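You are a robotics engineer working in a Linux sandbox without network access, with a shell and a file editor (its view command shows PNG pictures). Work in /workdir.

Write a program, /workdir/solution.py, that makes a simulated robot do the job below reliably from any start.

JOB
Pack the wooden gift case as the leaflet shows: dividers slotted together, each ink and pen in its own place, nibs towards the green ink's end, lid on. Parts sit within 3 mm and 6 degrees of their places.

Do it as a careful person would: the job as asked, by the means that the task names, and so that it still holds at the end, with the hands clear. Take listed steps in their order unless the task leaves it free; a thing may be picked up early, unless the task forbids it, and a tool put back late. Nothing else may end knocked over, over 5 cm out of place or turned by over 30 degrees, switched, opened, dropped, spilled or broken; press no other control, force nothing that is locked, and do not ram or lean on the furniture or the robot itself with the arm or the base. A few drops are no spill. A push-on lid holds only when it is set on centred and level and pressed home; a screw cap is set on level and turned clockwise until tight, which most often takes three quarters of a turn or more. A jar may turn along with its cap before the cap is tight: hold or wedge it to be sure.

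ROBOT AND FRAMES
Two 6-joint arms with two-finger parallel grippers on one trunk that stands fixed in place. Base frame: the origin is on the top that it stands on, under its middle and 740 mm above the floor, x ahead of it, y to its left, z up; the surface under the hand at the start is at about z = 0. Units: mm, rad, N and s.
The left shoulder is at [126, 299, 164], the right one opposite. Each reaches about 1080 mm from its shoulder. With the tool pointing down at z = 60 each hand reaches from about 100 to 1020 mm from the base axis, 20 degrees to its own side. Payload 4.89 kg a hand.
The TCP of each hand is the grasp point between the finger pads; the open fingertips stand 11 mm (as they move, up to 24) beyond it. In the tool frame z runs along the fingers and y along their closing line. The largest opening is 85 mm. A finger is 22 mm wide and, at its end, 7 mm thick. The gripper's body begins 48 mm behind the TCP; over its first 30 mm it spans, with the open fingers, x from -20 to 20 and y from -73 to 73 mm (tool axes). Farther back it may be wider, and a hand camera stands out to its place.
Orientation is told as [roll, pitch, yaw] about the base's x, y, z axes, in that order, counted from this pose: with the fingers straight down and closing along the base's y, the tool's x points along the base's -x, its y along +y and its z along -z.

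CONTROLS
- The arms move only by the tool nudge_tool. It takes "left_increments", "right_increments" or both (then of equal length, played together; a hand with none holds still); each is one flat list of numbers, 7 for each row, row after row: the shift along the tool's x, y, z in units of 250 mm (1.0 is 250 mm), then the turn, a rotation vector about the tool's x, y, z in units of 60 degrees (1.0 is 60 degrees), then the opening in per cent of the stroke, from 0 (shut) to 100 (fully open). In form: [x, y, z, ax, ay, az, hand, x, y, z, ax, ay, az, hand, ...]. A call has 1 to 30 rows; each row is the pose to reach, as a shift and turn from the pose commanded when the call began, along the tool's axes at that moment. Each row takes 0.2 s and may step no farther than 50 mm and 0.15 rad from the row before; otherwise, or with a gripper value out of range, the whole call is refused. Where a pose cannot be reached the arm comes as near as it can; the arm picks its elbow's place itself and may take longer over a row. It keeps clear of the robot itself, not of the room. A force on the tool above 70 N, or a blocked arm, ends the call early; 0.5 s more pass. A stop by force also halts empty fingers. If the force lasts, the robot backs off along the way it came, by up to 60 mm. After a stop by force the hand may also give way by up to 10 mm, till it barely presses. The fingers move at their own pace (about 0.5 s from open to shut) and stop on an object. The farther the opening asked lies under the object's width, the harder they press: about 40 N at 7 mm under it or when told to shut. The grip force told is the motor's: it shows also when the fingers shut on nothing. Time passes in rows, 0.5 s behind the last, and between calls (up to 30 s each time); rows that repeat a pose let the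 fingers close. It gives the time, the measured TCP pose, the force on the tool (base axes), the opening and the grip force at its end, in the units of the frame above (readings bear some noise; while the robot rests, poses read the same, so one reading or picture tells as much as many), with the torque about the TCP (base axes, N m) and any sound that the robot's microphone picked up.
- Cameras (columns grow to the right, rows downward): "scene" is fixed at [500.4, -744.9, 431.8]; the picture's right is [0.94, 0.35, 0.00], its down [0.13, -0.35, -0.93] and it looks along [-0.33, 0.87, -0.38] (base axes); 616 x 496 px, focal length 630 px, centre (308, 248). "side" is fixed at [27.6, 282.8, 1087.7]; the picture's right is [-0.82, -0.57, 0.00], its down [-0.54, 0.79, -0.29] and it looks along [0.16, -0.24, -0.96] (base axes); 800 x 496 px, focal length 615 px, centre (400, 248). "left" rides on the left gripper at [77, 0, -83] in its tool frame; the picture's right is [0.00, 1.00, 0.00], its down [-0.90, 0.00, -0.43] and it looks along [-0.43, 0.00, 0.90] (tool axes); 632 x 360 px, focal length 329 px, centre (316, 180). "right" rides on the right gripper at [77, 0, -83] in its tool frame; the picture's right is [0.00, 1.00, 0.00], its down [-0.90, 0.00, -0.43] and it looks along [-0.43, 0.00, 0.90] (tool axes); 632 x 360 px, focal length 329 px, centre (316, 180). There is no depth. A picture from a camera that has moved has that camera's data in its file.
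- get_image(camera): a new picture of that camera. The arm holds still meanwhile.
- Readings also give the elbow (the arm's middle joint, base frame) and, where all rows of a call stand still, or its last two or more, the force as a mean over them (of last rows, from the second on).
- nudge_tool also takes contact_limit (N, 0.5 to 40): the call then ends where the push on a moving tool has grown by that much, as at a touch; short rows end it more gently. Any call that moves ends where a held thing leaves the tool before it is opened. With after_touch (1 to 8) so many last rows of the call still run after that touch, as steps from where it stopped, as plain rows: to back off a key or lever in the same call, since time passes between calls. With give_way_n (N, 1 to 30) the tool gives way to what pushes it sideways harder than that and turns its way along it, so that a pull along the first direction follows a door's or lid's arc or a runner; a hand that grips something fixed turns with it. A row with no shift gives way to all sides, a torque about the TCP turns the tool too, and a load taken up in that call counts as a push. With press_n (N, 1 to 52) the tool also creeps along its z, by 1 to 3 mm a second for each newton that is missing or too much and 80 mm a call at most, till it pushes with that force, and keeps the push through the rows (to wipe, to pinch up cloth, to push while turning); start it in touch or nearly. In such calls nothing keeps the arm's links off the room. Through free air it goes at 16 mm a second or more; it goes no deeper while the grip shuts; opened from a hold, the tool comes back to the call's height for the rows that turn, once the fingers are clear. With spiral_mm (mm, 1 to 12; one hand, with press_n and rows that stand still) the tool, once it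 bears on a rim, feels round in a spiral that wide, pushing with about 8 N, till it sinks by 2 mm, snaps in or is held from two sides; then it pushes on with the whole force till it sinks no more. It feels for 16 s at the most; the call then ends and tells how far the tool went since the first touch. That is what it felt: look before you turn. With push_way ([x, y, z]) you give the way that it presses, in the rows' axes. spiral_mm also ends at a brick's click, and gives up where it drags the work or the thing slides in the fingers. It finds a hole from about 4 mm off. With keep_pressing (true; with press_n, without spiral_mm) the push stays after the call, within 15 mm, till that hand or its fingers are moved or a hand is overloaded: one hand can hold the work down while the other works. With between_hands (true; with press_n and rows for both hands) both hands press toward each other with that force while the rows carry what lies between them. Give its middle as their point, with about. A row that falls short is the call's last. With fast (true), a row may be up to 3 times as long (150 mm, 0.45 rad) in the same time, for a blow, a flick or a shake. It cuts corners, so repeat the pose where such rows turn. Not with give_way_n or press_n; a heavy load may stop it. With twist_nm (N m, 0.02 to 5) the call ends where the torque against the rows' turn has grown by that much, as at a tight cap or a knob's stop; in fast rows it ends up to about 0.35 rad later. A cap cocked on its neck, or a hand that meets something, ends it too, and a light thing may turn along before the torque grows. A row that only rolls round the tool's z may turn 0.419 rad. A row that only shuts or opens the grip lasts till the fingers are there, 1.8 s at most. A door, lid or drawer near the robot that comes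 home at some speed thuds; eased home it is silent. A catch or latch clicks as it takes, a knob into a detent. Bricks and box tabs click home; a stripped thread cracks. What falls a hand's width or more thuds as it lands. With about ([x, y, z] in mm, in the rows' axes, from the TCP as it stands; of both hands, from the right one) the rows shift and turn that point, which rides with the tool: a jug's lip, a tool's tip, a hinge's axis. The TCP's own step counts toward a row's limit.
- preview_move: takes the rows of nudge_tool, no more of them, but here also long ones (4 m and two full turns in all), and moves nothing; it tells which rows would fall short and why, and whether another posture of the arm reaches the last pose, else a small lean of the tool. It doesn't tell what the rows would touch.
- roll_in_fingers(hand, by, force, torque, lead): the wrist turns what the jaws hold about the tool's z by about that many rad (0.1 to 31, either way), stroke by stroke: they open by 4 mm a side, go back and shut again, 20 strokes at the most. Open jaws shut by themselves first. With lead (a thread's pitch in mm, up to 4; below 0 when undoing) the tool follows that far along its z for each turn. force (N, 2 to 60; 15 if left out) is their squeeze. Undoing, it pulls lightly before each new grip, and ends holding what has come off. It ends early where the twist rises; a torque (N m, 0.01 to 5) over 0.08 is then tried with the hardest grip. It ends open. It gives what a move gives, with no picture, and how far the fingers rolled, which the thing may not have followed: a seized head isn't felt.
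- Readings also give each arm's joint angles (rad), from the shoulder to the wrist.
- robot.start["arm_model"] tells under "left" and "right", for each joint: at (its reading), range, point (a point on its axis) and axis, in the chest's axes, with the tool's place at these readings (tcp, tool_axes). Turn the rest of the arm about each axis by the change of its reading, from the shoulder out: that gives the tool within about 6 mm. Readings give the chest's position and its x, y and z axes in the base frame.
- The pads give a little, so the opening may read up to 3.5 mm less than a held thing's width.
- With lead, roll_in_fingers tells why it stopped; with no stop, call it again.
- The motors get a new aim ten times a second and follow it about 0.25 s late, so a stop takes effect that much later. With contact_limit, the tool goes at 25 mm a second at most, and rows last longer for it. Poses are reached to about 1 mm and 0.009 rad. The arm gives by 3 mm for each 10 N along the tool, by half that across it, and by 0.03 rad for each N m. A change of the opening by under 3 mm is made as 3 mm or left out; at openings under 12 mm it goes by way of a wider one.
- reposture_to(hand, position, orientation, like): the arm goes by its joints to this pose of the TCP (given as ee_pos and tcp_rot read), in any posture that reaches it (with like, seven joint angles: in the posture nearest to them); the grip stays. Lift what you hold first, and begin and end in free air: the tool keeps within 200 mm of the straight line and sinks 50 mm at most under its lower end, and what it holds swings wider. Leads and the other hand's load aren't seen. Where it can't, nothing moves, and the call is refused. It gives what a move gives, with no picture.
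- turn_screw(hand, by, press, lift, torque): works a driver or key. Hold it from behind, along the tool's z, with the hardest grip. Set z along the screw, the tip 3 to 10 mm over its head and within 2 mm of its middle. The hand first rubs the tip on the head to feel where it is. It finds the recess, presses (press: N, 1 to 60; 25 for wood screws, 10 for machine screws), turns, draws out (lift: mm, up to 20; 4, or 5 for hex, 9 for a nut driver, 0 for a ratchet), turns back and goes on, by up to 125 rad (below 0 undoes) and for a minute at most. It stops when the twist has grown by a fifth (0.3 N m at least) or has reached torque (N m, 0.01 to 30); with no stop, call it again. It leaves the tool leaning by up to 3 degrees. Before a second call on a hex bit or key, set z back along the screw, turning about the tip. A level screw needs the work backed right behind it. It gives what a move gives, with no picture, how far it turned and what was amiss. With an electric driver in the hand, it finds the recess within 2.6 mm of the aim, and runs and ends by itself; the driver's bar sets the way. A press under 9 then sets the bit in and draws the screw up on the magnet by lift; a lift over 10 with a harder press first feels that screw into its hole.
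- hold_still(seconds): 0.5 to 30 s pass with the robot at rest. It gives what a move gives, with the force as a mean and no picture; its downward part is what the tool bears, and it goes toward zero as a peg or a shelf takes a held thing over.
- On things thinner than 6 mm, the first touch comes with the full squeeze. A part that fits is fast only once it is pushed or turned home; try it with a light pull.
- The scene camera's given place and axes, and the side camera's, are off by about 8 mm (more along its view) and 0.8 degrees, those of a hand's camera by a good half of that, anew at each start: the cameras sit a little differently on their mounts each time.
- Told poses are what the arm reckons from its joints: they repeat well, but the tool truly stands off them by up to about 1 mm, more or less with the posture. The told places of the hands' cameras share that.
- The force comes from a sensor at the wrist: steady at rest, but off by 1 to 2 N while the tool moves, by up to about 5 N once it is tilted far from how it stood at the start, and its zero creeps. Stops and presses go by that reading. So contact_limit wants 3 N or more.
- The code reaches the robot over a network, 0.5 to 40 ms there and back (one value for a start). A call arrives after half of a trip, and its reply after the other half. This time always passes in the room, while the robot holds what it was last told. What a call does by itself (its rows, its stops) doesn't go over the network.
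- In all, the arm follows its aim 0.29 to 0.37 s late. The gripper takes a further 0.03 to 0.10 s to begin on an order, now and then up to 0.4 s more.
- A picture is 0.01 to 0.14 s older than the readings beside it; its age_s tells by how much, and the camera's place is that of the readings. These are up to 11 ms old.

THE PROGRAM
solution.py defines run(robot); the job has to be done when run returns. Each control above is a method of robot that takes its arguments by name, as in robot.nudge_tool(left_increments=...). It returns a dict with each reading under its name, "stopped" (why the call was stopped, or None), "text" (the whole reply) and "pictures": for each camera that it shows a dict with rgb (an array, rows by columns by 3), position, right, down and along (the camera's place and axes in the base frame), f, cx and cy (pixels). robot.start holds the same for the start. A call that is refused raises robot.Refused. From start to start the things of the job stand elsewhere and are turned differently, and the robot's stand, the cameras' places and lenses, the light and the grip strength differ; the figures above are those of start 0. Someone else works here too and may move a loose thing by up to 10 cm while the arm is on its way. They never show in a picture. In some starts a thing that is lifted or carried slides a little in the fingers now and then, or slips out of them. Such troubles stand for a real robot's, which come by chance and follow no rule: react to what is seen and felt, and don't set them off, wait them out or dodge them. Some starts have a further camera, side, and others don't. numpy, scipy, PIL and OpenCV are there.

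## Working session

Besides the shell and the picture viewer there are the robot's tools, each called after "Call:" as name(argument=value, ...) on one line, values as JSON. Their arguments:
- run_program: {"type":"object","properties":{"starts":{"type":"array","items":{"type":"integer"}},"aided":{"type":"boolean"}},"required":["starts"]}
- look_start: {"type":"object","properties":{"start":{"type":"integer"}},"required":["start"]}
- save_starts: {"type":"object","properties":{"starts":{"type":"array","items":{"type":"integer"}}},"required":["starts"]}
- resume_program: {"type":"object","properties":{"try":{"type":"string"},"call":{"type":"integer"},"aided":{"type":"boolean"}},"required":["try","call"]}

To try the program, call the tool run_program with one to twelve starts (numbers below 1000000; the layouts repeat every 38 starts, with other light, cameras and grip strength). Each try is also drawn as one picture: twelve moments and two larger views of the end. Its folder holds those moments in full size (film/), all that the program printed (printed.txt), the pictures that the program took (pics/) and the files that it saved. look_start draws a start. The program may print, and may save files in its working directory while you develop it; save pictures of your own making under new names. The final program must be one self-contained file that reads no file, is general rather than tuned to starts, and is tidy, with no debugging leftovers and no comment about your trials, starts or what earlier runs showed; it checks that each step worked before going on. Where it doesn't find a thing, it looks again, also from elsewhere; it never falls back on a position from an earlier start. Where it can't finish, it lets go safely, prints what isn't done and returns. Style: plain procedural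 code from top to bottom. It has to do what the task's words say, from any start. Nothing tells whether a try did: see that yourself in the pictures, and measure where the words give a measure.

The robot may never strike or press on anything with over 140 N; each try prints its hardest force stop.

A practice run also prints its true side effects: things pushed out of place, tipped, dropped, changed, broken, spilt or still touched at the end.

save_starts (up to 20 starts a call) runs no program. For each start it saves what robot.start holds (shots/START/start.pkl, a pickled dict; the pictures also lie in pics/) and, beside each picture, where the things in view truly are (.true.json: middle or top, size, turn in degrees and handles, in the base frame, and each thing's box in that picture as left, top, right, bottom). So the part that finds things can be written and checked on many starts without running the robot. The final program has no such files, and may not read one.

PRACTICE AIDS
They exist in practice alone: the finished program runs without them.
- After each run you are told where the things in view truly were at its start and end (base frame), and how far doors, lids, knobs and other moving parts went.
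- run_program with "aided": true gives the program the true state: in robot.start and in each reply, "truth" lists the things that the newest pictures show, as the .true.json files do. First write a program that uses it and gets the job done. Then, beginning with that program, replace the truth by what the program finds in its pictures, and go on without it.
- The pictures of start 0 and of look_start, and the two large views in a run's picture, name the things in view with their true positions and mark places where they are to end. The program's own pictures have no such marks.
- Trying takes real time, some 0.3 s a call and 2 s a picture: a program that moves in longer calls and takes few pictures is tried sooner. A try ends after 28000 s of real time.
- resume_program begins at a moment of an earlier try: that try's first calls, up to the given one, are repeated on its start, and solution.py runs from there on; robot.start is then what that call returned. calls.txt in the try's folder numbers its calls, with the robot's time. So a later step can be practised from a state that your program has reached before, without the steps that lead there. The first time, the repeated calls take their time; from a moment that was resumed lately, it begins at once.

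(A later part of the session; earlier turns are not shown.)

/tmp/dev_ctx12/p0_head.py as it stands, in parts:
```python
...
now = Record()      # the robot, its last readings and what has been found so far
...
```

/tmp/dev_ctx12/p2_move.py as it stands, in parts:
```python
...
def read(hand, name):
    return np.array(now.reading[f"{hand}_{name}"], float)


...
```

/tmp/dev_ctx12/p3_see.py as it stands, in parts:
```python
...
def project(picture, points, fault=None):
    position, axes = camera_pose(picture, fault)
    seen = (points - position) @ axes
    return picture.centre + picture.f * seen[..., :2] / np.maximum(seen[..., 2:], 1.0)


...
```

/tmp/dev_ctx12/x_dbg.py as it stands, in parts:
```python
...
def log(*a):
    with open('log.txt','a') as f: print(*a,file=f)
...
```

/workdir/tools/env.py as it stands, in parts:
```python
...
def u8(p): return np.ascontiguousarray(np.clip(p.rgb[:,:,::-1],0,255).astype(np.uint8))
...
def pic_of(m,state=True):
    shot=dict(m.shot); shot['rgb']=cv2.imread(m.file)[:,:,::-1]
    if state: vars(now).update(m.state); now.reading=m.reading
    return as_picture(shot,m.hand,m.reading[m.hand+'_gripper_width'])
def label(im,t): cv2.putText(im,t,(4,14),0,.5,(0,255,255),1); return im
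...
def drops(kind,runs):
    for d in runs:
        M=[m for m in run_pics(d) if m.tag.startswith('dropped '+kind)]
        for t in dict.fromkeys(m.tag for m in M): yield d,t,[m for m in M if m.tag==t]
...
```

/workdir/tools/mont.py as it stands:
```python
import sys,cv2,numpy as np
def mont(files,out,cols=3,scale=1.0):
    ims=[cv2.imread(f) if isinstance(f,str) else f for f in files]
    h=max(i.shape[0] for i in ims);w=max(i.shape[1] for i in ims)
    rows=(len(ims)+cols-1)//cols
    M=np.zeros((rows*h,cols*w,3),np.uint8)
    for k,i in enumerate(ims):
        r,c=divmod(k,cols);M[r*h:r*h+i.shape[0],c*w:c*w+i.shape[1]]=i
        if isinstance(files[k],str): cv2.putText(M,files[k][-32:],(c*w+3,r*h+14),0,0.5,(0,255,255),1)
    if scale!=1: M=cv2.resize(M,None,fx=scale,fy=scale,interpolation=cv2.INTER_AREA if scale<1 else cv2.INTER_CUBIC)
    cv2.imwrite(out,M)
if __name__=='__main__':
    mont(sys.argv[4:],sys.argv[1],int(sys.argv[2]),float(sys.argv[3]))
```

Call:
run_program(starts=[166,171,173,178,179,183,185,187], aided=true)

```text
start 166: the program ran to its end; ended at 482 s after 326 calls; force stops 0; side effects: none; picture: runs/071_start166/film.png
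truly, at the start (base frame, mm): wooden gift case middle [351.0, 171.0, 18.0], turned -69.0 degrees; long divider middle [365.0, 400.0, 19.0], turned -90.0 degrees; long divider middle [405.0, 400.0, 19.0], turned -90.0 degrees; notched divider middle [245.0, 400.0, 19.0], turned -90.0 degrees; notched divider middle [285.0, 400.0, 19.0], turned -90.0 degrees; notched divider middle [325.0, 400.0, 19.0], turned -90.0 degrees; small red ink bottle middle [305.0, -122.0, 26.0], turned -47.0 degrees; small orange ink bottle middle [385.0, -33.0, 26.0], turned 4.0 degrees; small yellow ink bottle middle [179.0, -9.0, 26.0], turned -77.0 degrees; small green ink bottle middle [256.0, -42.0, 26.0], turned -93.0 degrees; small teal ink bottle middle [298.0, -264.0, 26.0], turned 128.0 degrees; small blue ink bottle middle [80.0, -145.0, 26.0], turned 119.0 degrees; small purple ink bottle middle [281.0, -338.0, 26.0], turned 61.0 degrees; small pink ink bottle middle [194.0, 218.0, 26.0], turned -37.0 degrees; blue gift pen middle [468.0, 440.0, 23.0], turned -90.0 degrees; red gift pen middle [512.0, 440.0, 23.0], turned -90.0 degrees
truly, at the end (base frame, mm): wooden gift case middle [346.0, 169.0, 18.0], turned -69.0 degrees; long divider middle [376.0, 180.0, 20.0], turned 111.0 degrees; long divider middle [316.0, 157.0, 20.0], turned 111.0 degrees; notched divider middle [362.0, 128.0, 20.0], turned -159.0 degrees; notched divider middle [331.0, 210.0, 20.0], turned 21.0 degrees; notched divider middle [346.0, 168.0, 20.0], turned -159.0 degrees; small red ink bottle middle [305.0, -122.0, 26.0], turned -47.0 degrees; small orange ink bottle middle [385.0, -33.0, 26.0], turned 4.0 degrees; small yellow ink bottle middle [179.0, -9.0, 26.0], turned -77.0 degrees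; small green ink bottle middle [256.0, -42.0, 26.0], turned -93.0 degrees; small teal ink bottle middle [298.0, -264.0, 26.0], turned 128.0 degrees; small blue ink bottle middle [80.0, -145.0, 26.0], turned 119.0 degrees; small purple ink bottle middle [281.0, -338.0, 26.0], turned 61.0 degrees; small pink ink bottle middle [194.0, 218.0, 26.0], turned -37.0 degrees; blue gift pen middle [445.0, 274.0, 22.0], turned -155.0 degrees; red gift pen middle [444.0, 209.0, 26.0], turned 126.0 degrees
blue: DROPPED on purpose
red: DROPPED on purpose

start 171: the program ran to its end; ended at 463 s after 323 calls; force stops 0; side effects: none; picture: runs/071_start171/film.png
truly, at the start (base frame, mm): wooden gift case middle [373.0, 97.0, 18.0], turned -1.0 degrees; long divider middle [365.0, 350.0, 19.0], turned -90.0 degrees; long divider middle [405.0, 350.0, 19.0], turned -90.0 degrees; notched divider middle [245.0, 350.0, 19.0], turned -90.0 degrees; notched divider middle [285.0, 350.0, 19.0], turned -90.0 degrees; notched divider middle [325.0, 350.0, 19.0], turned -90.0 degrees; small red ink bottle middle [178.0, 148.0, 26.0], turned 71.0 degrees; small orange ink bottle middle [80.0, -230.0, 26.0], turned 129.0 degrees; small yellow ink bottle middle [107.0, 48.0, 26.0], turned 166.0 degrees; small green ink bottle middle [369.0, -98.0, 26.0], turned 101.0 degrees; small teal ink bottle middle [295.0, -159.0, 26.0], turned -163.0 degrees; small blue ink bottle middle [228.0, -346.0, 26.0], turned -116.0 degrees; small purple ink bottle middle [442.0, -84.0, 26.0], turned -50.0 degrees; small pink ink bottle middle [251.0, -28.0, 26.0], turned 162.0 degrees; blue gift pen middle [468.0, 390.0, 23.0], turned -90.0 degrees; red gift pen middle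 [512.0, 390.0, 23.0], turned -90.0 degrees
truly, at the end (base frame, mm): wooden gift case middle [366.0, 104.0, 18.0], turned -1.0 degrees; long divider middle [366.0, 72.0, 20.0], turned 179.0 degrees; long divider middle [366.0, 136.0, 20.0], turned 179.0 degrees; notched divider middle [322.0, 105.0, 20.0], turned -91.0 degrees; notched divider middle [410.0, 104.0, 20.0], turned 89.0 degrees; notched divider middle [366.0, 104.0, 20.0], turned 89.0 degrees; small red ink bottle middle [178.0, 148.0, 26.0], turned 71.0 degrees; small orange ink bottle middle [80.0, -230.0, 26.0], turned 129.0 degrees; small yellow ink bottle middle [107.0, 48.0, 26.0], turned 166.0 degrees; small green ink bottle middle [369.0, -98.0, 26.0], turned 101.0 degrees; small teal ink bottle middle [295.0, -159.0, 26.0], turned -163.0 degrees; small blue ink bottle middle [228.0, -346.0, 26.0], turned -116.0 degrees; small purple ink bottle middle [442.0, -84.0, 26.0], turned -50.0 degrees; small pink ink bottle middle [251.0, -28.0, 26.0], turned 162.0 degrees; blue gift pen middle [437.0, 215.0, 10.0], turned 85.0 degrees; red gift pen middle [515.0, 329.0, 21.0], turned -156.0 degrees
blue: DROPPED on purpose
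red: DROPPED on purpose

start 173: the program ran to its end; ended at 483 s after 337 calls; force stops 0; side effects: none; picture: runs/071_start173/film.png
truly, at the start (base frame, mm): wooden gift case middle [283.0, 152.0, 18.0], turned 85.0 degrees; long divider middle [365.0, 400.0, 19.0], turned -90.0 degrees; long divider middle [405.0, 400.0, 19.0], turned -90.0 degrees; notched divider middle [245.0, 400.0, 19.0], turned -90.0 degrees; notched divider middle [285.0, 400.0, 19.0], turned -90.0 degrees; notched divider middle [325.0, 400.0, 19.0], turned -90.0 degrees; small red ink bottle middle [392.0, -311.0, 26.0], turned -3.0 degrees; small orange ink bottle middle [98.0, -90.0, 26.0], turned -151.0 degrees; small yellow ink bottle middle [462.0, 146.0, 26.0], turned -155.0 degrees; small green ink bottle middle [183.0, 9.0, 26.0], turned -173.0 degrees; small teal ink bottle middle [441.0, 54.0, 26.0], turned 56.0 degrees; small blue ink bottle middle [215.0, -178.0, 26.0], turned 22.0 degrees; small purple ink bottle middle [246.0, -284.0, 26.0], turned 45.0 degrees; small pink ink bottle middle [210.0, -103.0, 26.0], turned -65.0 degrees; blue gift pen middle [468.0, 440.0, 23.0], turned -90.0 degrees; red gift pen middle [512.0, 412.0, 24.0], turned -95.0 degrees
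truly, at the end (base frame, mm): wooden gift case middle [278.0, 161.0, 18.0], turned 85.0 degrees; long divider middle [310.0, 158.0, 20.0], turned 85.0 degrees; long divider middle [246.0, 164.0, 20.0], turned 85.0 degrees; notched divider middle [274.0, 118.0, 20.0], turned 175.0 degrees; notched divider middle [283.0, 205.0, 20.0], turned 175.0 degrees; notched divider middle [278.0, 162.0, 20.0], turned 175.0 degrees; small red ink bottle middle [392.0, -311.0, 26.0], turned -3.0 degrees; small orange ink bottle middle [98.0, -90.0, 26.0], turned -151.0 degrees; small yellow ink bottle middle [462.0, 146.0, 26.0], turned -155.0 degrees; small green ink bottle middle [183.0, 9.0, 26.0], turned -173.0 degrees; small teal ink bottle middle [441.0, 54.0, 26.0], turned 56.0 degrees; small blue ink bottle middle [215.0, -178.0, 26.0], turned 22.0 degrees; small purple ink bottle middle [246.0, -284.0, 26.0], turned 45.0 degrees; small pink ink bottle middle [210.0, -103.0, 26.0], turned -65.0 degrees; blue gift pen middle [443.0, 310.0, 12.0], turned -116.0 degrees; red gift pen middle [512.0, 377.0, 21.0], turned -170.0 degrees
blue: DROPPED on purpose
red: DROPPED on purpose

start 178: the program ran to its end; ended at 468 s after 333 calls; force stops 0; side effects: none; picture: runs/071_start178/film.png
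truly, at the start (base frame, mm): wooden gift case middle [231.0, 125.0, 18.0], turned -172.0 degrees; long divider middle [365.0, 350.0, 19.0], turned -90.0 degrees; long divider middle [405.0, 350.0, 19.0], turned -90.0 degrees; notched divider middle [245.0, 350.0, 19.0], turned -90.0 degrees; notched divider middle [285.0, 350.0, 19.0], turned -90.0 degrees; notched divider middle [325.0, 350.0, 19.0], turned -90.0 degrees; small red ink bottle middle [267.0, -90.0, 26.0], turned 33.0 degrees; small orange ink bottle middle [391.0, 4.0, 26.0], turned -78.0 degrees; small yellow ink bottle middle [419.0, 139.0, 26.0], turned 137.0 degrees; small green ink bottle middle [300.0, -229.0, 26.0], turned -82.0 degrees; small teal ink bottle middle [92.0, -248.0, 26.0], turned -7.0 degrees; small blue ink bottle middle [156.0, -174.0, 26.0], turned 99.0 degrees; small purple ink bottle middle [198.0, -258.0, 26.0], turned 143.0 degrees; small pink ink bottle middle [192.0, -99.0, 26.0], turned -170.0 degrees; blue gift pen middle [468.0, 403.0, 23.0], turned -21.0 degrees; red gift pen middle [512.0, 390.0, 23.0], turned -90.0 degrees
truly, at the end (base frame, mm): wooden gift case middle [230.0, 131.0, 18.0], turned -171.0 degrees; long divider middle [235.0, 99.0, 20.0], turned -171.0 degrees; long divider middle [225.0, 162.0, 20.0], turned -171.0 degrees; notched divider middle [186.0, 124.0, 20.0], turned -82.0 degrees; notched divider middle [273.0, 138.0, 20.0], turned 99.0 degrees; notched divider middle [230.0, 131.0, 20.0], turned 99.0 degrees; small red ink bottle middle [267.0, -90.0, 26.0], turned 33.0 degrees; small orange ink bottle middle [391.0, 4.0, 26.0], turned -78.0 degrees; small yellow ink bottle middle [419.0, 139.0, 26.0], turned 137.0 degrees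; small green ink bottle middle [300.0, -229.0, 26.0], turned -82.0 degrees; small teal ink bottle middle [92.0, -248.0, 26.0], turned -7.0 degrees; small blue ink bottle middle [156.0, -174.0, 26.0], turned 99.0 degrees; small purple ink bottle middle [198.0, -258.0, 26.0], turned 143.0 degrees; small pink ink bottle middle [192.0, -99.0, 26.0], turned -170.0 degrees; blue gift pen middle [267.0, 163.0, 37.0], turned -91.0 degrees; red gift pen middle [458.0, 250.0, 8.0], turned 117.0 degrees
blue: DROPPED on purpose
red: DROPPED on purpose

start 179: the program ran to its end; ended at 406 s after 304 calls; force stops 0; side effects: none; picture: runs/071_start179/film.png
truly, at the start (base frame, mm): wooden gift case middle [322.0, -84.0, 18.0], turned -170.0 degrees; long divider middle [365.0, 200.0, 19.0], turned -90.0 degrees; long divider middle [405.0, 200.0, 19.0], turned -90.0 degrees; notched divider middle [245.0, 200.0, 19.0], turned -90.0 degrees; notched divider middle [285.0, 200.0, 19.0], turned -90.0 degrees; notched divider middle [325.0, 200.0, 19.0], turned -90.0 degrees; small red ink bottle middle [216.0, -413.0, 26.0], turned 97.0 degrees; small orange ink bottle middle [427.0, -219.0, 26.0], turned -81.0 degrees; small yellow ink bottle middle [470.0, -47.0, 26.0], turned -114.0 degrees; small green ink bottle middle [426.0, -297.0, 26.0], turned -158.0 degrees; small teal ink bottle middle [307.0, -257.0, 26.0], turned 84.0 degrees; small blue ink bottle middle [181.0, -531.0, 26.0], turned 163.0 degrees; small purple ink bottle middle [158.0, -106.0, 26.0], turned 51.0 degrees; small pink ink bottle middle [313.0, -322.0, 26.0], turned 37.0 degrees; blue gift pen middle [468.0, 240.0, 23.0], turned -90.0 degrees; red gift pen middle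 [512.0, 240.0, 23.0], turned -90.0 degrees
truly, at the end (base frame, mm): wooden gift case middle [313.0, -80.0, 18.0], turned -171.0 degrees; long divider middle [318.0, -111.0, 20.0], turned 9.0 degrees; long divider middle [308.0, -48.0, 20.0], turned 9.0 degrees; notched divider middle [269.0, -87.0, 20.0], turned -81.0 degrees; notched divider middle [357.0, -73.0, 20.0], turned -81.0 degrees; notched divider middle [312.0, -80.0, 20.0], turned -81.0 degrees; small red ink bottle middle [216.0, -413.0, 26.0], turned 97.0 degrees; small orange ink bottle middle [427.0, -219.0, 26.0], turned -81.0 degrees; small yellow ink bottle middle [470.0, -47.0, 26.0], turned -114.0 degrees; small green ink bottle middle [426.0, -297.0, 26.0], turned -158.0 degrees; small teal ink bottle middle [307.0, -257.0, 26.0], turned 84.0 degrees; small blue ink bottle middle [181.0, -531.0, 26.0], turned 163.0 degrees; small purple ink bottle middle [158.0, -106.0, 26.0], turned 51.0 degrees; small pink ink bottle middle [313.0, -322.0, 26.0], turned 37.0 degrees; blue gift pen middle [344.0, -33.0, 38.0], turned 84.0 degrees; red gift pen middle [512.0, 245.0, 23.0], turned -177.0 degrees
blue: DROPPED on purpose
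red: it slipped out of the fingers

start 183: the program ran to its end; ended at 435 s after 313 calls; force stops 0; side effects: none; picture: runs/071_start183/film.png
truly, at the start (base frame, mm): wooden gift case middle [305.0, 12.0, 18.0], turned -12.0 degrees; long divider middle [365.0, 250.0, 19.0], turned -90.0 degrees; long divider middle [405.0, 250.0, 19.0], turned -90.0 degrees; notched divider middle [245.0, 250.0, 19.0], turned -90.0 degrees; notched divider middle [285.0, 250.0, 19.0], turned -90.0 degrees; notched divider middle [325.0, 250.0, 19.0], turned -90.0 degrees; small red ink bottle middle [360.0, -128.0, 26.0], turned 78.0 degrees; small orange ink bottle middle [260.0, -210.0, 26.0], turned -33.0 degrees; small yellow ink bottle middle [432.0, -446.0, 26.0], turned 133.0 degrees; small green ink bottle middle [297.0, -303.0, 26.0], turned -77.0 degrees; small teal ink bottle middle [429.0, -147.0, 26.0], turned 142.0 degrees; small blue ink bottle middle [287.0, -136.0, 26.0], turned -166.0 degrees; small purple ink bottle middle [209.0, -364.0, 26.0], turned 48.0 degrees; small pink ink bottle middle [160.0, -243.0, 26.0], turned 36.0 degrees; blue gift pen middle [468.0, 290.0, 23.0], turned -90.0 degrees; red gift pen middle [512.0, 290.0, 23.0], turned -90.0 degrees
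truly, at the end (base frame, mm): wooden gift case middle [299.0, 20.0, 18.0], turned -12.0 degrees; long divider middle [305.0, 51.0, 20.0], turned -12.0 degrees; long divider middle [292.0, -11.0, 20.0], turned -12.0 degrees; notched divider middle [342.0, 10.0, 20.0], turned -102.0 degrees; notched divider middle [256.0, 29.0, 20.0], turned -102.0 degrees; notched divider middle [298.0, 20.0, 20.0], turned -102.0 degrees; small red ink bottle middle [360.0, -128.0, 26.0], turned 78.0 degrees; small orange ink bottle middle [260.0, -210.0, 26.0], turned -33.0 degrees; small yellow ink bottle middle [432.0, -446.0, 26.0], turned 133.0 degrees; small green ink bottle middle [297.0, -303.0, 26.0], turned -77.0 degrees; small teal ink bottle middle [429.0, -147.0, 26.0], turned 142.0 degrees; small blue ink bottle middle [287.0, -136.0, 26.0], turned -166.0 degrees; small purple ink bottle middle [209.0, -364.0, 26.0], turned 48.0 degrees; small pink ink bottle middle [160.0, -243.0, 26.0], turned 36.0 degrees; blue gift pen middle [416.0, 131.0, 4.0], turned -74.0 degrees; red gift pen middle [505.0, 222.0, 19.0], turned -144.0 degrees
blue: DROPPED on purpose
red: DROPPED on purpose

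start 185: the program ran to its end; ended at 476 s after 319 calls; force stops 0; side effects: none; picture: runs/071_start185/film.png
truly, at the start (base frame, mm): wooden gift case middle [197.0, 107.0, 18.0], turned -3.0 degrees; long divider middle [315.0, 350.0, 19.0], turned -90.0 degrees; long divider middle [355.0, 350.0, 19.0], turned -90.0 degrees; notched divider middle [195.0, 350.0, 19.0], turned -90.0 degrees; notched divider middle [235.0, 350.0, 19.0], turned -90.0 degrees; notched divider middle [275.0, 350.0, 19.0], turned -90.0 degrees; small red ink bottle middle [113.0, -201.0, 26.0], turned -84.0 degrees; small orange ink bottle middle [190.0, -131.0, 26.0], turned 78.0 degrees; small yellow ink bottle middle [263.0, -69.0, 26.0], turned 144.0 degrees; small green ink bottle middle [251.0, -262.0, 26.0], turned -60.0 degrees; small teal ink bottle middle [193.0, -384.0, 26.0], turned -35.0 degrees; small blue ink bottle middle [405.0, 0.0, 26.0], turned 120.0 degrees; small purple ink bottle middle [329.0, -25.0, 26.0], turned 180.0 degrees; small pink ink bottle middle [401.0, -77.0, 26.0], turned -130.0 degrees; blue gift pen middle [418.0, 390.0, 23.0], turned -90.0 degrees; red gift pen middle [461.0, 408.0, 23.0], turned -98.0 degrees
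truly, at the end (base frame, mm): wooden gift case middle [196.0, 110.0, 18.0], turned -3.0 degrees; long divider middle [198.0, 142.0, 20.0], turned 177.0 degrees; long divider middle [195.0, 78.0, 20.0], turned 177.0 degrees; notched divider middle [240.0, 108.0, 20.0], turned -93.0 degrees; notched divider middle [152.0, 112.0, 20.0], turned -93.0 degrees; notched divider middle [196.0, 110.0, 20.0], turned -93.0 degrees; small red ink bottle middle [113.0, -201.0, 26.0], turned -84.0 degrees; small orange ink bottle middle [190.0, -131.0, 26.0], turned 78.0 degrees; small yellow ink bottle middle [263.0, -69.0, 26.0], turned 144.0 degrees; small green ink bottle middle [251.0, -262.0, 26.0], turned -60.0 degrees; small teal ink bottle middle [193.0, -384.0, 26.0], turned -35.0 degrees; small blue ink bottle middle [405.0, 0.0, 26.0], turned 120.0 degrees; small purple ink bottle middle [329.0, -25.0, 26.0], turned 180.0 degrees; small pink ink bottle middle [401.0, -77.0, 26.0], turned -130.0 degrees; blue gift pen middle [290.0, 139.0, 38.0], turned 123.0 degrees; red gift pen middle [441.0, 330.0, 27.0], turned 91.0 degrees
blue: DROPPED on purpose
red: DROPPED on purpose

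start 187: the program ran to its end; ended at 475 s after 325 calls; force stops 0; side effects: none; picture: runs/071_start187/film.png
truly, at the start (base frame, mm): wooden gift case middle [452.0, 99.0, 18.0], turned 176.0 degrees; long divider middle [365.0, 300.0, 19.0], turned -90.0 degrees; long divider middle [405.0, 300.0, 19.0], turned -90.0 degrees; notched divider middle [245.0, 300.0, 19.0], turned -90.0 degrees; notched divider middle [285.0, 300.0, 19.0], turned -90.0 degrees; notched divider middle [325.0, 300.0, 19.0], turned -90.0 degrees; small red ink bottle middle [183.0, 106.0, 26.0], turned -25.0 degrees; small orange ink bottle middle [282.0, -163.0, 26.0], turned 134.0 degrees; small yellow ink bottle middle [482.0, -41.0, 26.0], turned 124.0 degrees; small green ink bottle middle [190.0, 7.0, 26.0], turned -36.0 degrees; small teal ink bottle middle [166.0, -129.0, 26.0], turned -151.0 degrees; small blue ink bottle middle [344.0, -427.0, 26.0], turned -98.0 degrees; small purple ink bottle middle [89.0, -170.0, 26.0], turned 118.0 degrees; small pink ink bottle middle [385.0, -101.0, 26.0], turned -134.0 degrees; blue gift pen middle [468.0, 340.0, 23.0], turned -90.0 degrees; red gift pen middle [512.0, 340.0, 23.0], turned -90.0 degrees
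truly, at the end (base frame, mm): wooden gift case middle [451.0, 102.0, 18.0], turned 177.0 degrees; long divider middle [453.0, 134.0, 20.0], turned 177.0 degrees; long divider middle [449.0, 70.0, 20.0], turned 177.0 degrees; notched divider middle [495.0, 100.0, 20.0], turned 87.0 degrees; notched divider middle [407.0, 105.0, 20.0], turned -93.0 degrees; notched divider middle [451.0, 102.0, 20.0], turned 87.0 degrees; small red ink bottle middle [183.0, 106.0, 26.0], turned -25.0 degrees; small orange ink bottle middle [282.0, -163.0, 26.0], turned 134.0 degrees; small yellow ink bottle middle [482.0, -41.0, 26.0], turned 124.0 degrees; small green ink bottle middle [190.0, 7.0, 26.0], turned -36.0 degrees; small teal ink bottle middle [166.0, -129.0, 26.0], turned -151.0 degrees; small blue ink bottle middle [344.0, -427.0, 26.0], turned -98.0 degrees; small purple ink bottle middle [89.0, -170.0, 26.0], turned 118.0 degrees; small pink ink bottle middle [385.0, -101.0, 26.0], turned -134.0 degrees; blue gift pen middle [435.0, 293.0, 4.0], turned -180.0 degrees; red gift pen middle [512.0, 256.0, 4.0], turned -66.0 degrees
blue: DROPPED on purpose
red: DROPPED on purpose
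```

```bash
cd /workdir && cat > /tmp/p1.py <<'E'
exec(open('/workdir/tools/env.py').read())
RUNS=sorted(glob.glob('/workdir/runs/071_*'))
def sparkle(picture):
    grey=cv2.GaussianBlur(np.log(picture.rgb.mean(axis=2)+25),(0,0),0.6)
    return np.sqrt(np.maximum(cv2.cornerMinEigenVal(grey,3),0))*picture.free
ims=[]
for d,t,M in drops('pen',RUNS):
    if not t.endswith(' a'): continue
    p=pic_of(M[0]); s=sparkle(p)
    name=t.split()[2]; c=[np.array(k['centre']) for k in M[-1].truth if name+' gift pen' in k['name']][0]
    q=project(p,c).astype(int); x0=int(np.clip(q[0]-130,0,632-260)); y0=int(np.clip(q[1]-130,0,100))
    a=u8(p)[y0:y0+260,x0:x0+240]; a=(255*(a/255.)**0.7).astype(np.uint8)
    b=cv2.cvtColor(np.clip(s*8000,0,255).astype(np.uint8),cv2.COLOR_GRAY2BGR)[y0:y0+260,x0:x0+240]
    print(d[-3:],t,len(M),np.percentile(s,[50,90,99]).round(4),np.hypot(*(c-now.lost_at)[:2]).round())
    ims.append(label(np.hstack([a,b]),d[-3:]+name))
cv2.imwrite('/workdir/view/a.png',np.vstack([np.hstack(ims[i:i+4]) for i in range(0,len(ims),4)]))
E
python3 /tmp/p1.py
```

```text
166 dropped pen blue a 3 [0.0068 0.0193 0.0789] 38.0
166 dropped pen red a 3 [0.007  0.0229 0.1092] 53.0
171 dropped pen blue a 3 [0.0045 0.0161 0.0797] 43.0
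171 dropped pen red a 3 [0.0043 0.0134 0.0554] 23.0
173 dropped pen blue a 3 [0.0104 0.0281 0.0897] 40.0
173 dropped pen red a 3 [0.0111 0.0258 0.0763] 24.0
178 dropped pen blue a 3 [0.0081 0.0227 0.1266] 29.0
178 dropped pen red a 3 [0.0097 0.0322 0.1379] 59.0
179 dropped pen blue a 3 [0.005  0.0165 0.085 ] 33.0
179 dropped pen red a 3 [0.0044 0.0096 0.0349] 13.0
183 dropped pen blue a 3 [0.0056 0.0222 0.0799] 48.0
183 dropped pen red a 3 [0.0061 0.028  0.121 ] 35.0
185 dropped pen blue a 3 [0.0052 0.0228 0.0944] 44.0
185 dropped pen red a 3 [0.0049 0.024  0.1057] 53.0
187 dropped pen blue a 3 [0.0079 0.0227 0.0874] 51.0
187 dropped pen red a 3 [0.008  0.0254 0.0921] 52.0
```

View /workdir/view/a.png

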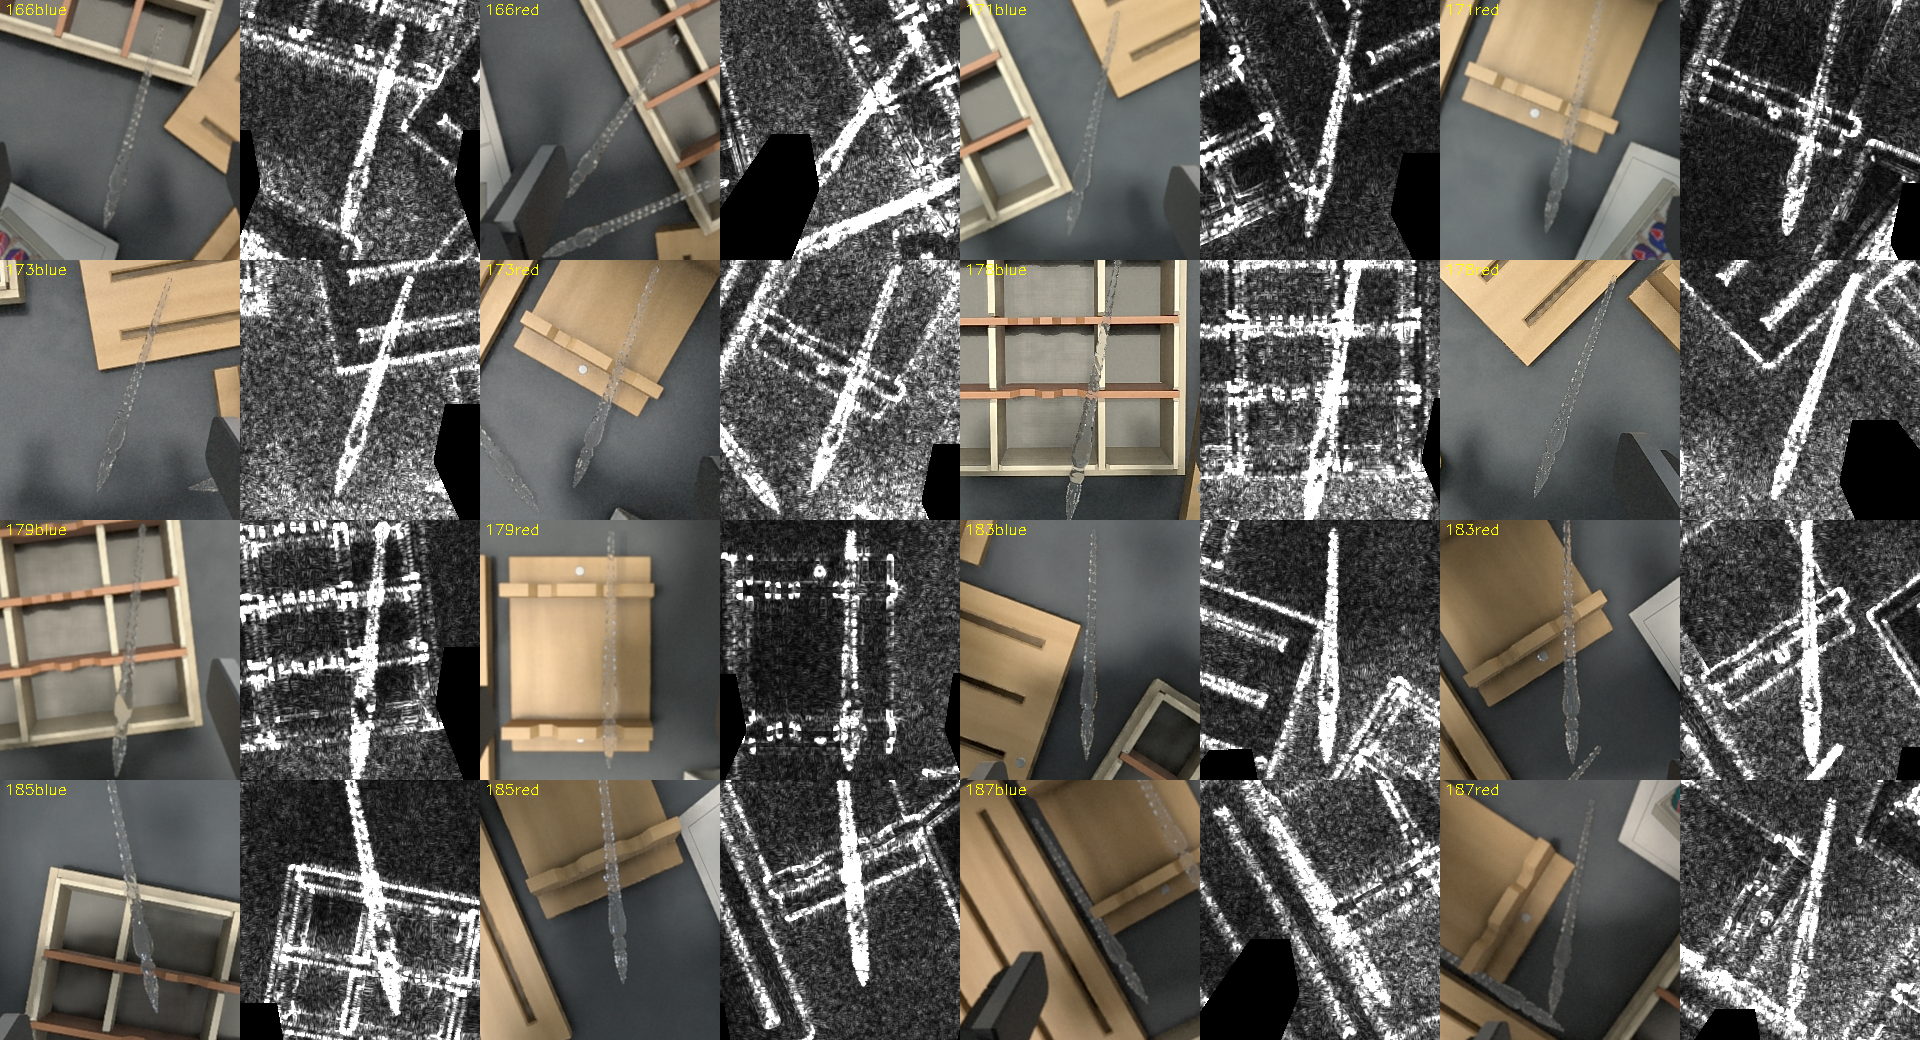

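```bash
cd /workdir && python3 tools/final.py && cmp solution.py /tmp/solution_070.py && wc -l solution.py dev/p*.py && ls dev tools && cat build.sh && cat tools/env.py && cat /tmp/p1.py
```

```text
unused [] dups []
attrs never read []
2039 lines; 0 over 120; say 0
  2038 solution.py
    49 dev/p0_head.py
    99 dev/p1_arm.py
   183 dev/p2_move.py
   115 dev/p3_see.py
   308 dev/p4_find.py
   186 dev/p4z_fallen.py
   136 dev/p5_plan.py
   175 dev/p6_survey.py
   449 dev/p7_task.py
   303 dev/p8_fallen.py
    67 dev/p9_run.py
  4108 total
dev:
base0.py
p0_head.py
p1_arm.py
p2_move.py
p3_see.py
p4_find.py
p4z_fallen.py
p5_plan.py
p6_survey.py
p7_task.py
p8_fallen.py
p9_run.py
solution_v1.py
x_bias.py
x_d.py
x_dbg.py
x_f.py
x_g.py
x_h.py
x_i.py
x_j.py
x_k.py
x_l.py
x_m.py
x_r.py
x_t1.py
x_t2.py
x_t3.py

tools:
T.pk
cam.py
ed.py
env.py
final.py
meas.py
mont.py
overview.py
sumr.sh
#!/bin/sh
cat dev/p[0-9]*.py dev/x_dbg.py dev/${1:-x_t3}.py > solution.py && python3 -m py_compile solution.py
import sys,pickle,glob,json,os
sys.path.insert(0,'/workdir/tools')
for f in sorted(glob.glob('/workdir/dev/p[0-9]*.py')): exec(compile(open(f).read(),f,'exec'))
now.refused={h:[] for h in HANDS}; now.mount_fault={}; now.tall_things=NOTHING; now.load=dict.fromkeys(HANDS); now.low_things=58; now.bounds=vec(900,1100)
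from mont import mont
def load(f,hand=None):
    p,r=pickle.load(open(f,'rb'))[:2]
    if hand is None:
        hand=min(HANDS,key=lambda h:np.linalg.norm(np.array(r[h+'_ee_pos'])-p['position']))
    q=as_picture(p,hand,r[hand+'_gripper_width']); q.reading=r; q.name=os.path.basename(f); return q
def pview(p,o,u,v,ur,vr,s,grid=10,gain=1.0):
    U,V=np.meshgrid(np.arange(ur[0],ur[1],1/s),np.arange(vr[1],vr[0],-1/s))
    X=np.array(o,float)+U[...,None]*np.array(u,float)+V[...,None]*np.array(v,float)
    q=project(p,X).astype(np.float32)
    im=np.clip(cv2.remap(p.rgb[:,:,::-1].copy(),q[...,0],q[...,1],cv2.INTER_CUBIC),0,255)
    im=(255*(im/255.)**(1/gain)).astype(np.uint8)
    if grid:
        ov=im.copy(); T=[]
        for a in np.arange(np.ceil(ur[0]/grid)*grid,ur[1],grid):
            x=int(round((a-ur[0])*s)); cv2.line(ov,(x,0),(x,im.shape[0]),(0,255,0),1); T.append((f'{a:g}',(x+2,10)))
        for a in np.arange(np.ceil(vr[0]/grid)*grid,vr[1],grid):
            y=int(round((vr[1]-a)*s)); cv2.line(ov,(0,y),(im.shape[1],y),(0,255,0),1); T.append((f'{a:g}',(2,y-2)))
        im=cv2.addWeighted(im,.75,ov,.25,0)
        for t,o in T: cv2.putText(im,t,o,0,.35,(0,255,255),1)
    return im
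def u8(p): return np.ascontiguousarray(np.clip(p.rgb[:,:,::-1],0,255).astype(np.uint8))
def draw(im,p,pts,col,fault=None,s=1):
    for q in project(p,np.asarray(pts),fault): cv2.circle(im,(int(round((q[0]+.5)*s-.5)),int(round((q[1]+.5)*s-.5))),1,col,-1)
    return im
def run_pics(d):
    files=sorted((f for f in glob.glob(d+'/pics/*.png') if not os.path.basename(f).startswith('000')),key=lambda f:int(os.path.basename(f).split('_')[0]))
    return [Record(**m,file=f) for m,f in zip(pickle.load(open(d+'/meta.pk','rb')),files)]
def pic_of(m,state=True):
    shot=dict(m.shot); shot['rgb']=cv2.imread(m.file)[:,:,::-1]
    if state: vars(now).update(m.state); now.reading=m.reading
    return as_picture(shot,m.hand,m.reading[m.hand+'_gripper_width'])
def label(im,t): cv2.putText(im,t,(4,14),0,.5,(0,255,255),1); return im
def say(*a): pass
def drops(kind,runs):
    for d in runs:
        M=[m for m in run_pics(d) if m.tag.startswith('dropped '+kind)]
        for t in dict.fromkeys(m.tag for m in M): yield d,t,[m for m in M if m.tag==t]
DROPRUNS=sorted(glob.glob('/workdir/runs/01[78]_*'))
exec(open('/workdir/tools/env.py').read())
RUNS=sorted(glob.glob('/workdir/runs/071_*'))
def sparkle(picture):
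    grey=cv2.GaussianBlur(np.log(picture.rgb.mean(axis=2)+25),(0,0),0.6)
    return np.sqrt(np.maximum(cv2.cornerMinEigenVal(grey,3),0))*picture.free
ims=[]
for d,t,M in drops('pen',RUNS):
    if not t.endswith(' a'): continue
    p=pic_of(M[0]); s=sparkle(p)
    name=t.split()[2]; c=[np.array(k['centre']) for k in M[-1].truth if name+' gift pen' in k['name']][0]
    q=project(p,c).astype(int); x0=int(np.clip(q[0]-130,0,632-260)); y0=int(np.clip(q[1]-130,0,100))
    a=u8(p)[y0:y0+260,x0:x0+240]; a=(255*(a/255.)**0.7).astype(np.uint8)
    b=cv2.cvtColor(np.clip(s*8000,0,255).astype(np.uint8),cv2.COLOR_GRAY2BGR)[y0:y0+260,x0:x0+240]
    print(d[-3:],t,len(M),np.percentile(s,[50,90,99]).round(4),np.hypot(*(c-now.lost_at)[:2]).round())
    ims.append(label(np.hstack([a,b]),d[-3:]+name))
cv2.imwrite('/workdir/view/a.png',np.vstack([np.hstack(ims[i:i+4]) for i in range(0,len(ims),4)]))
```

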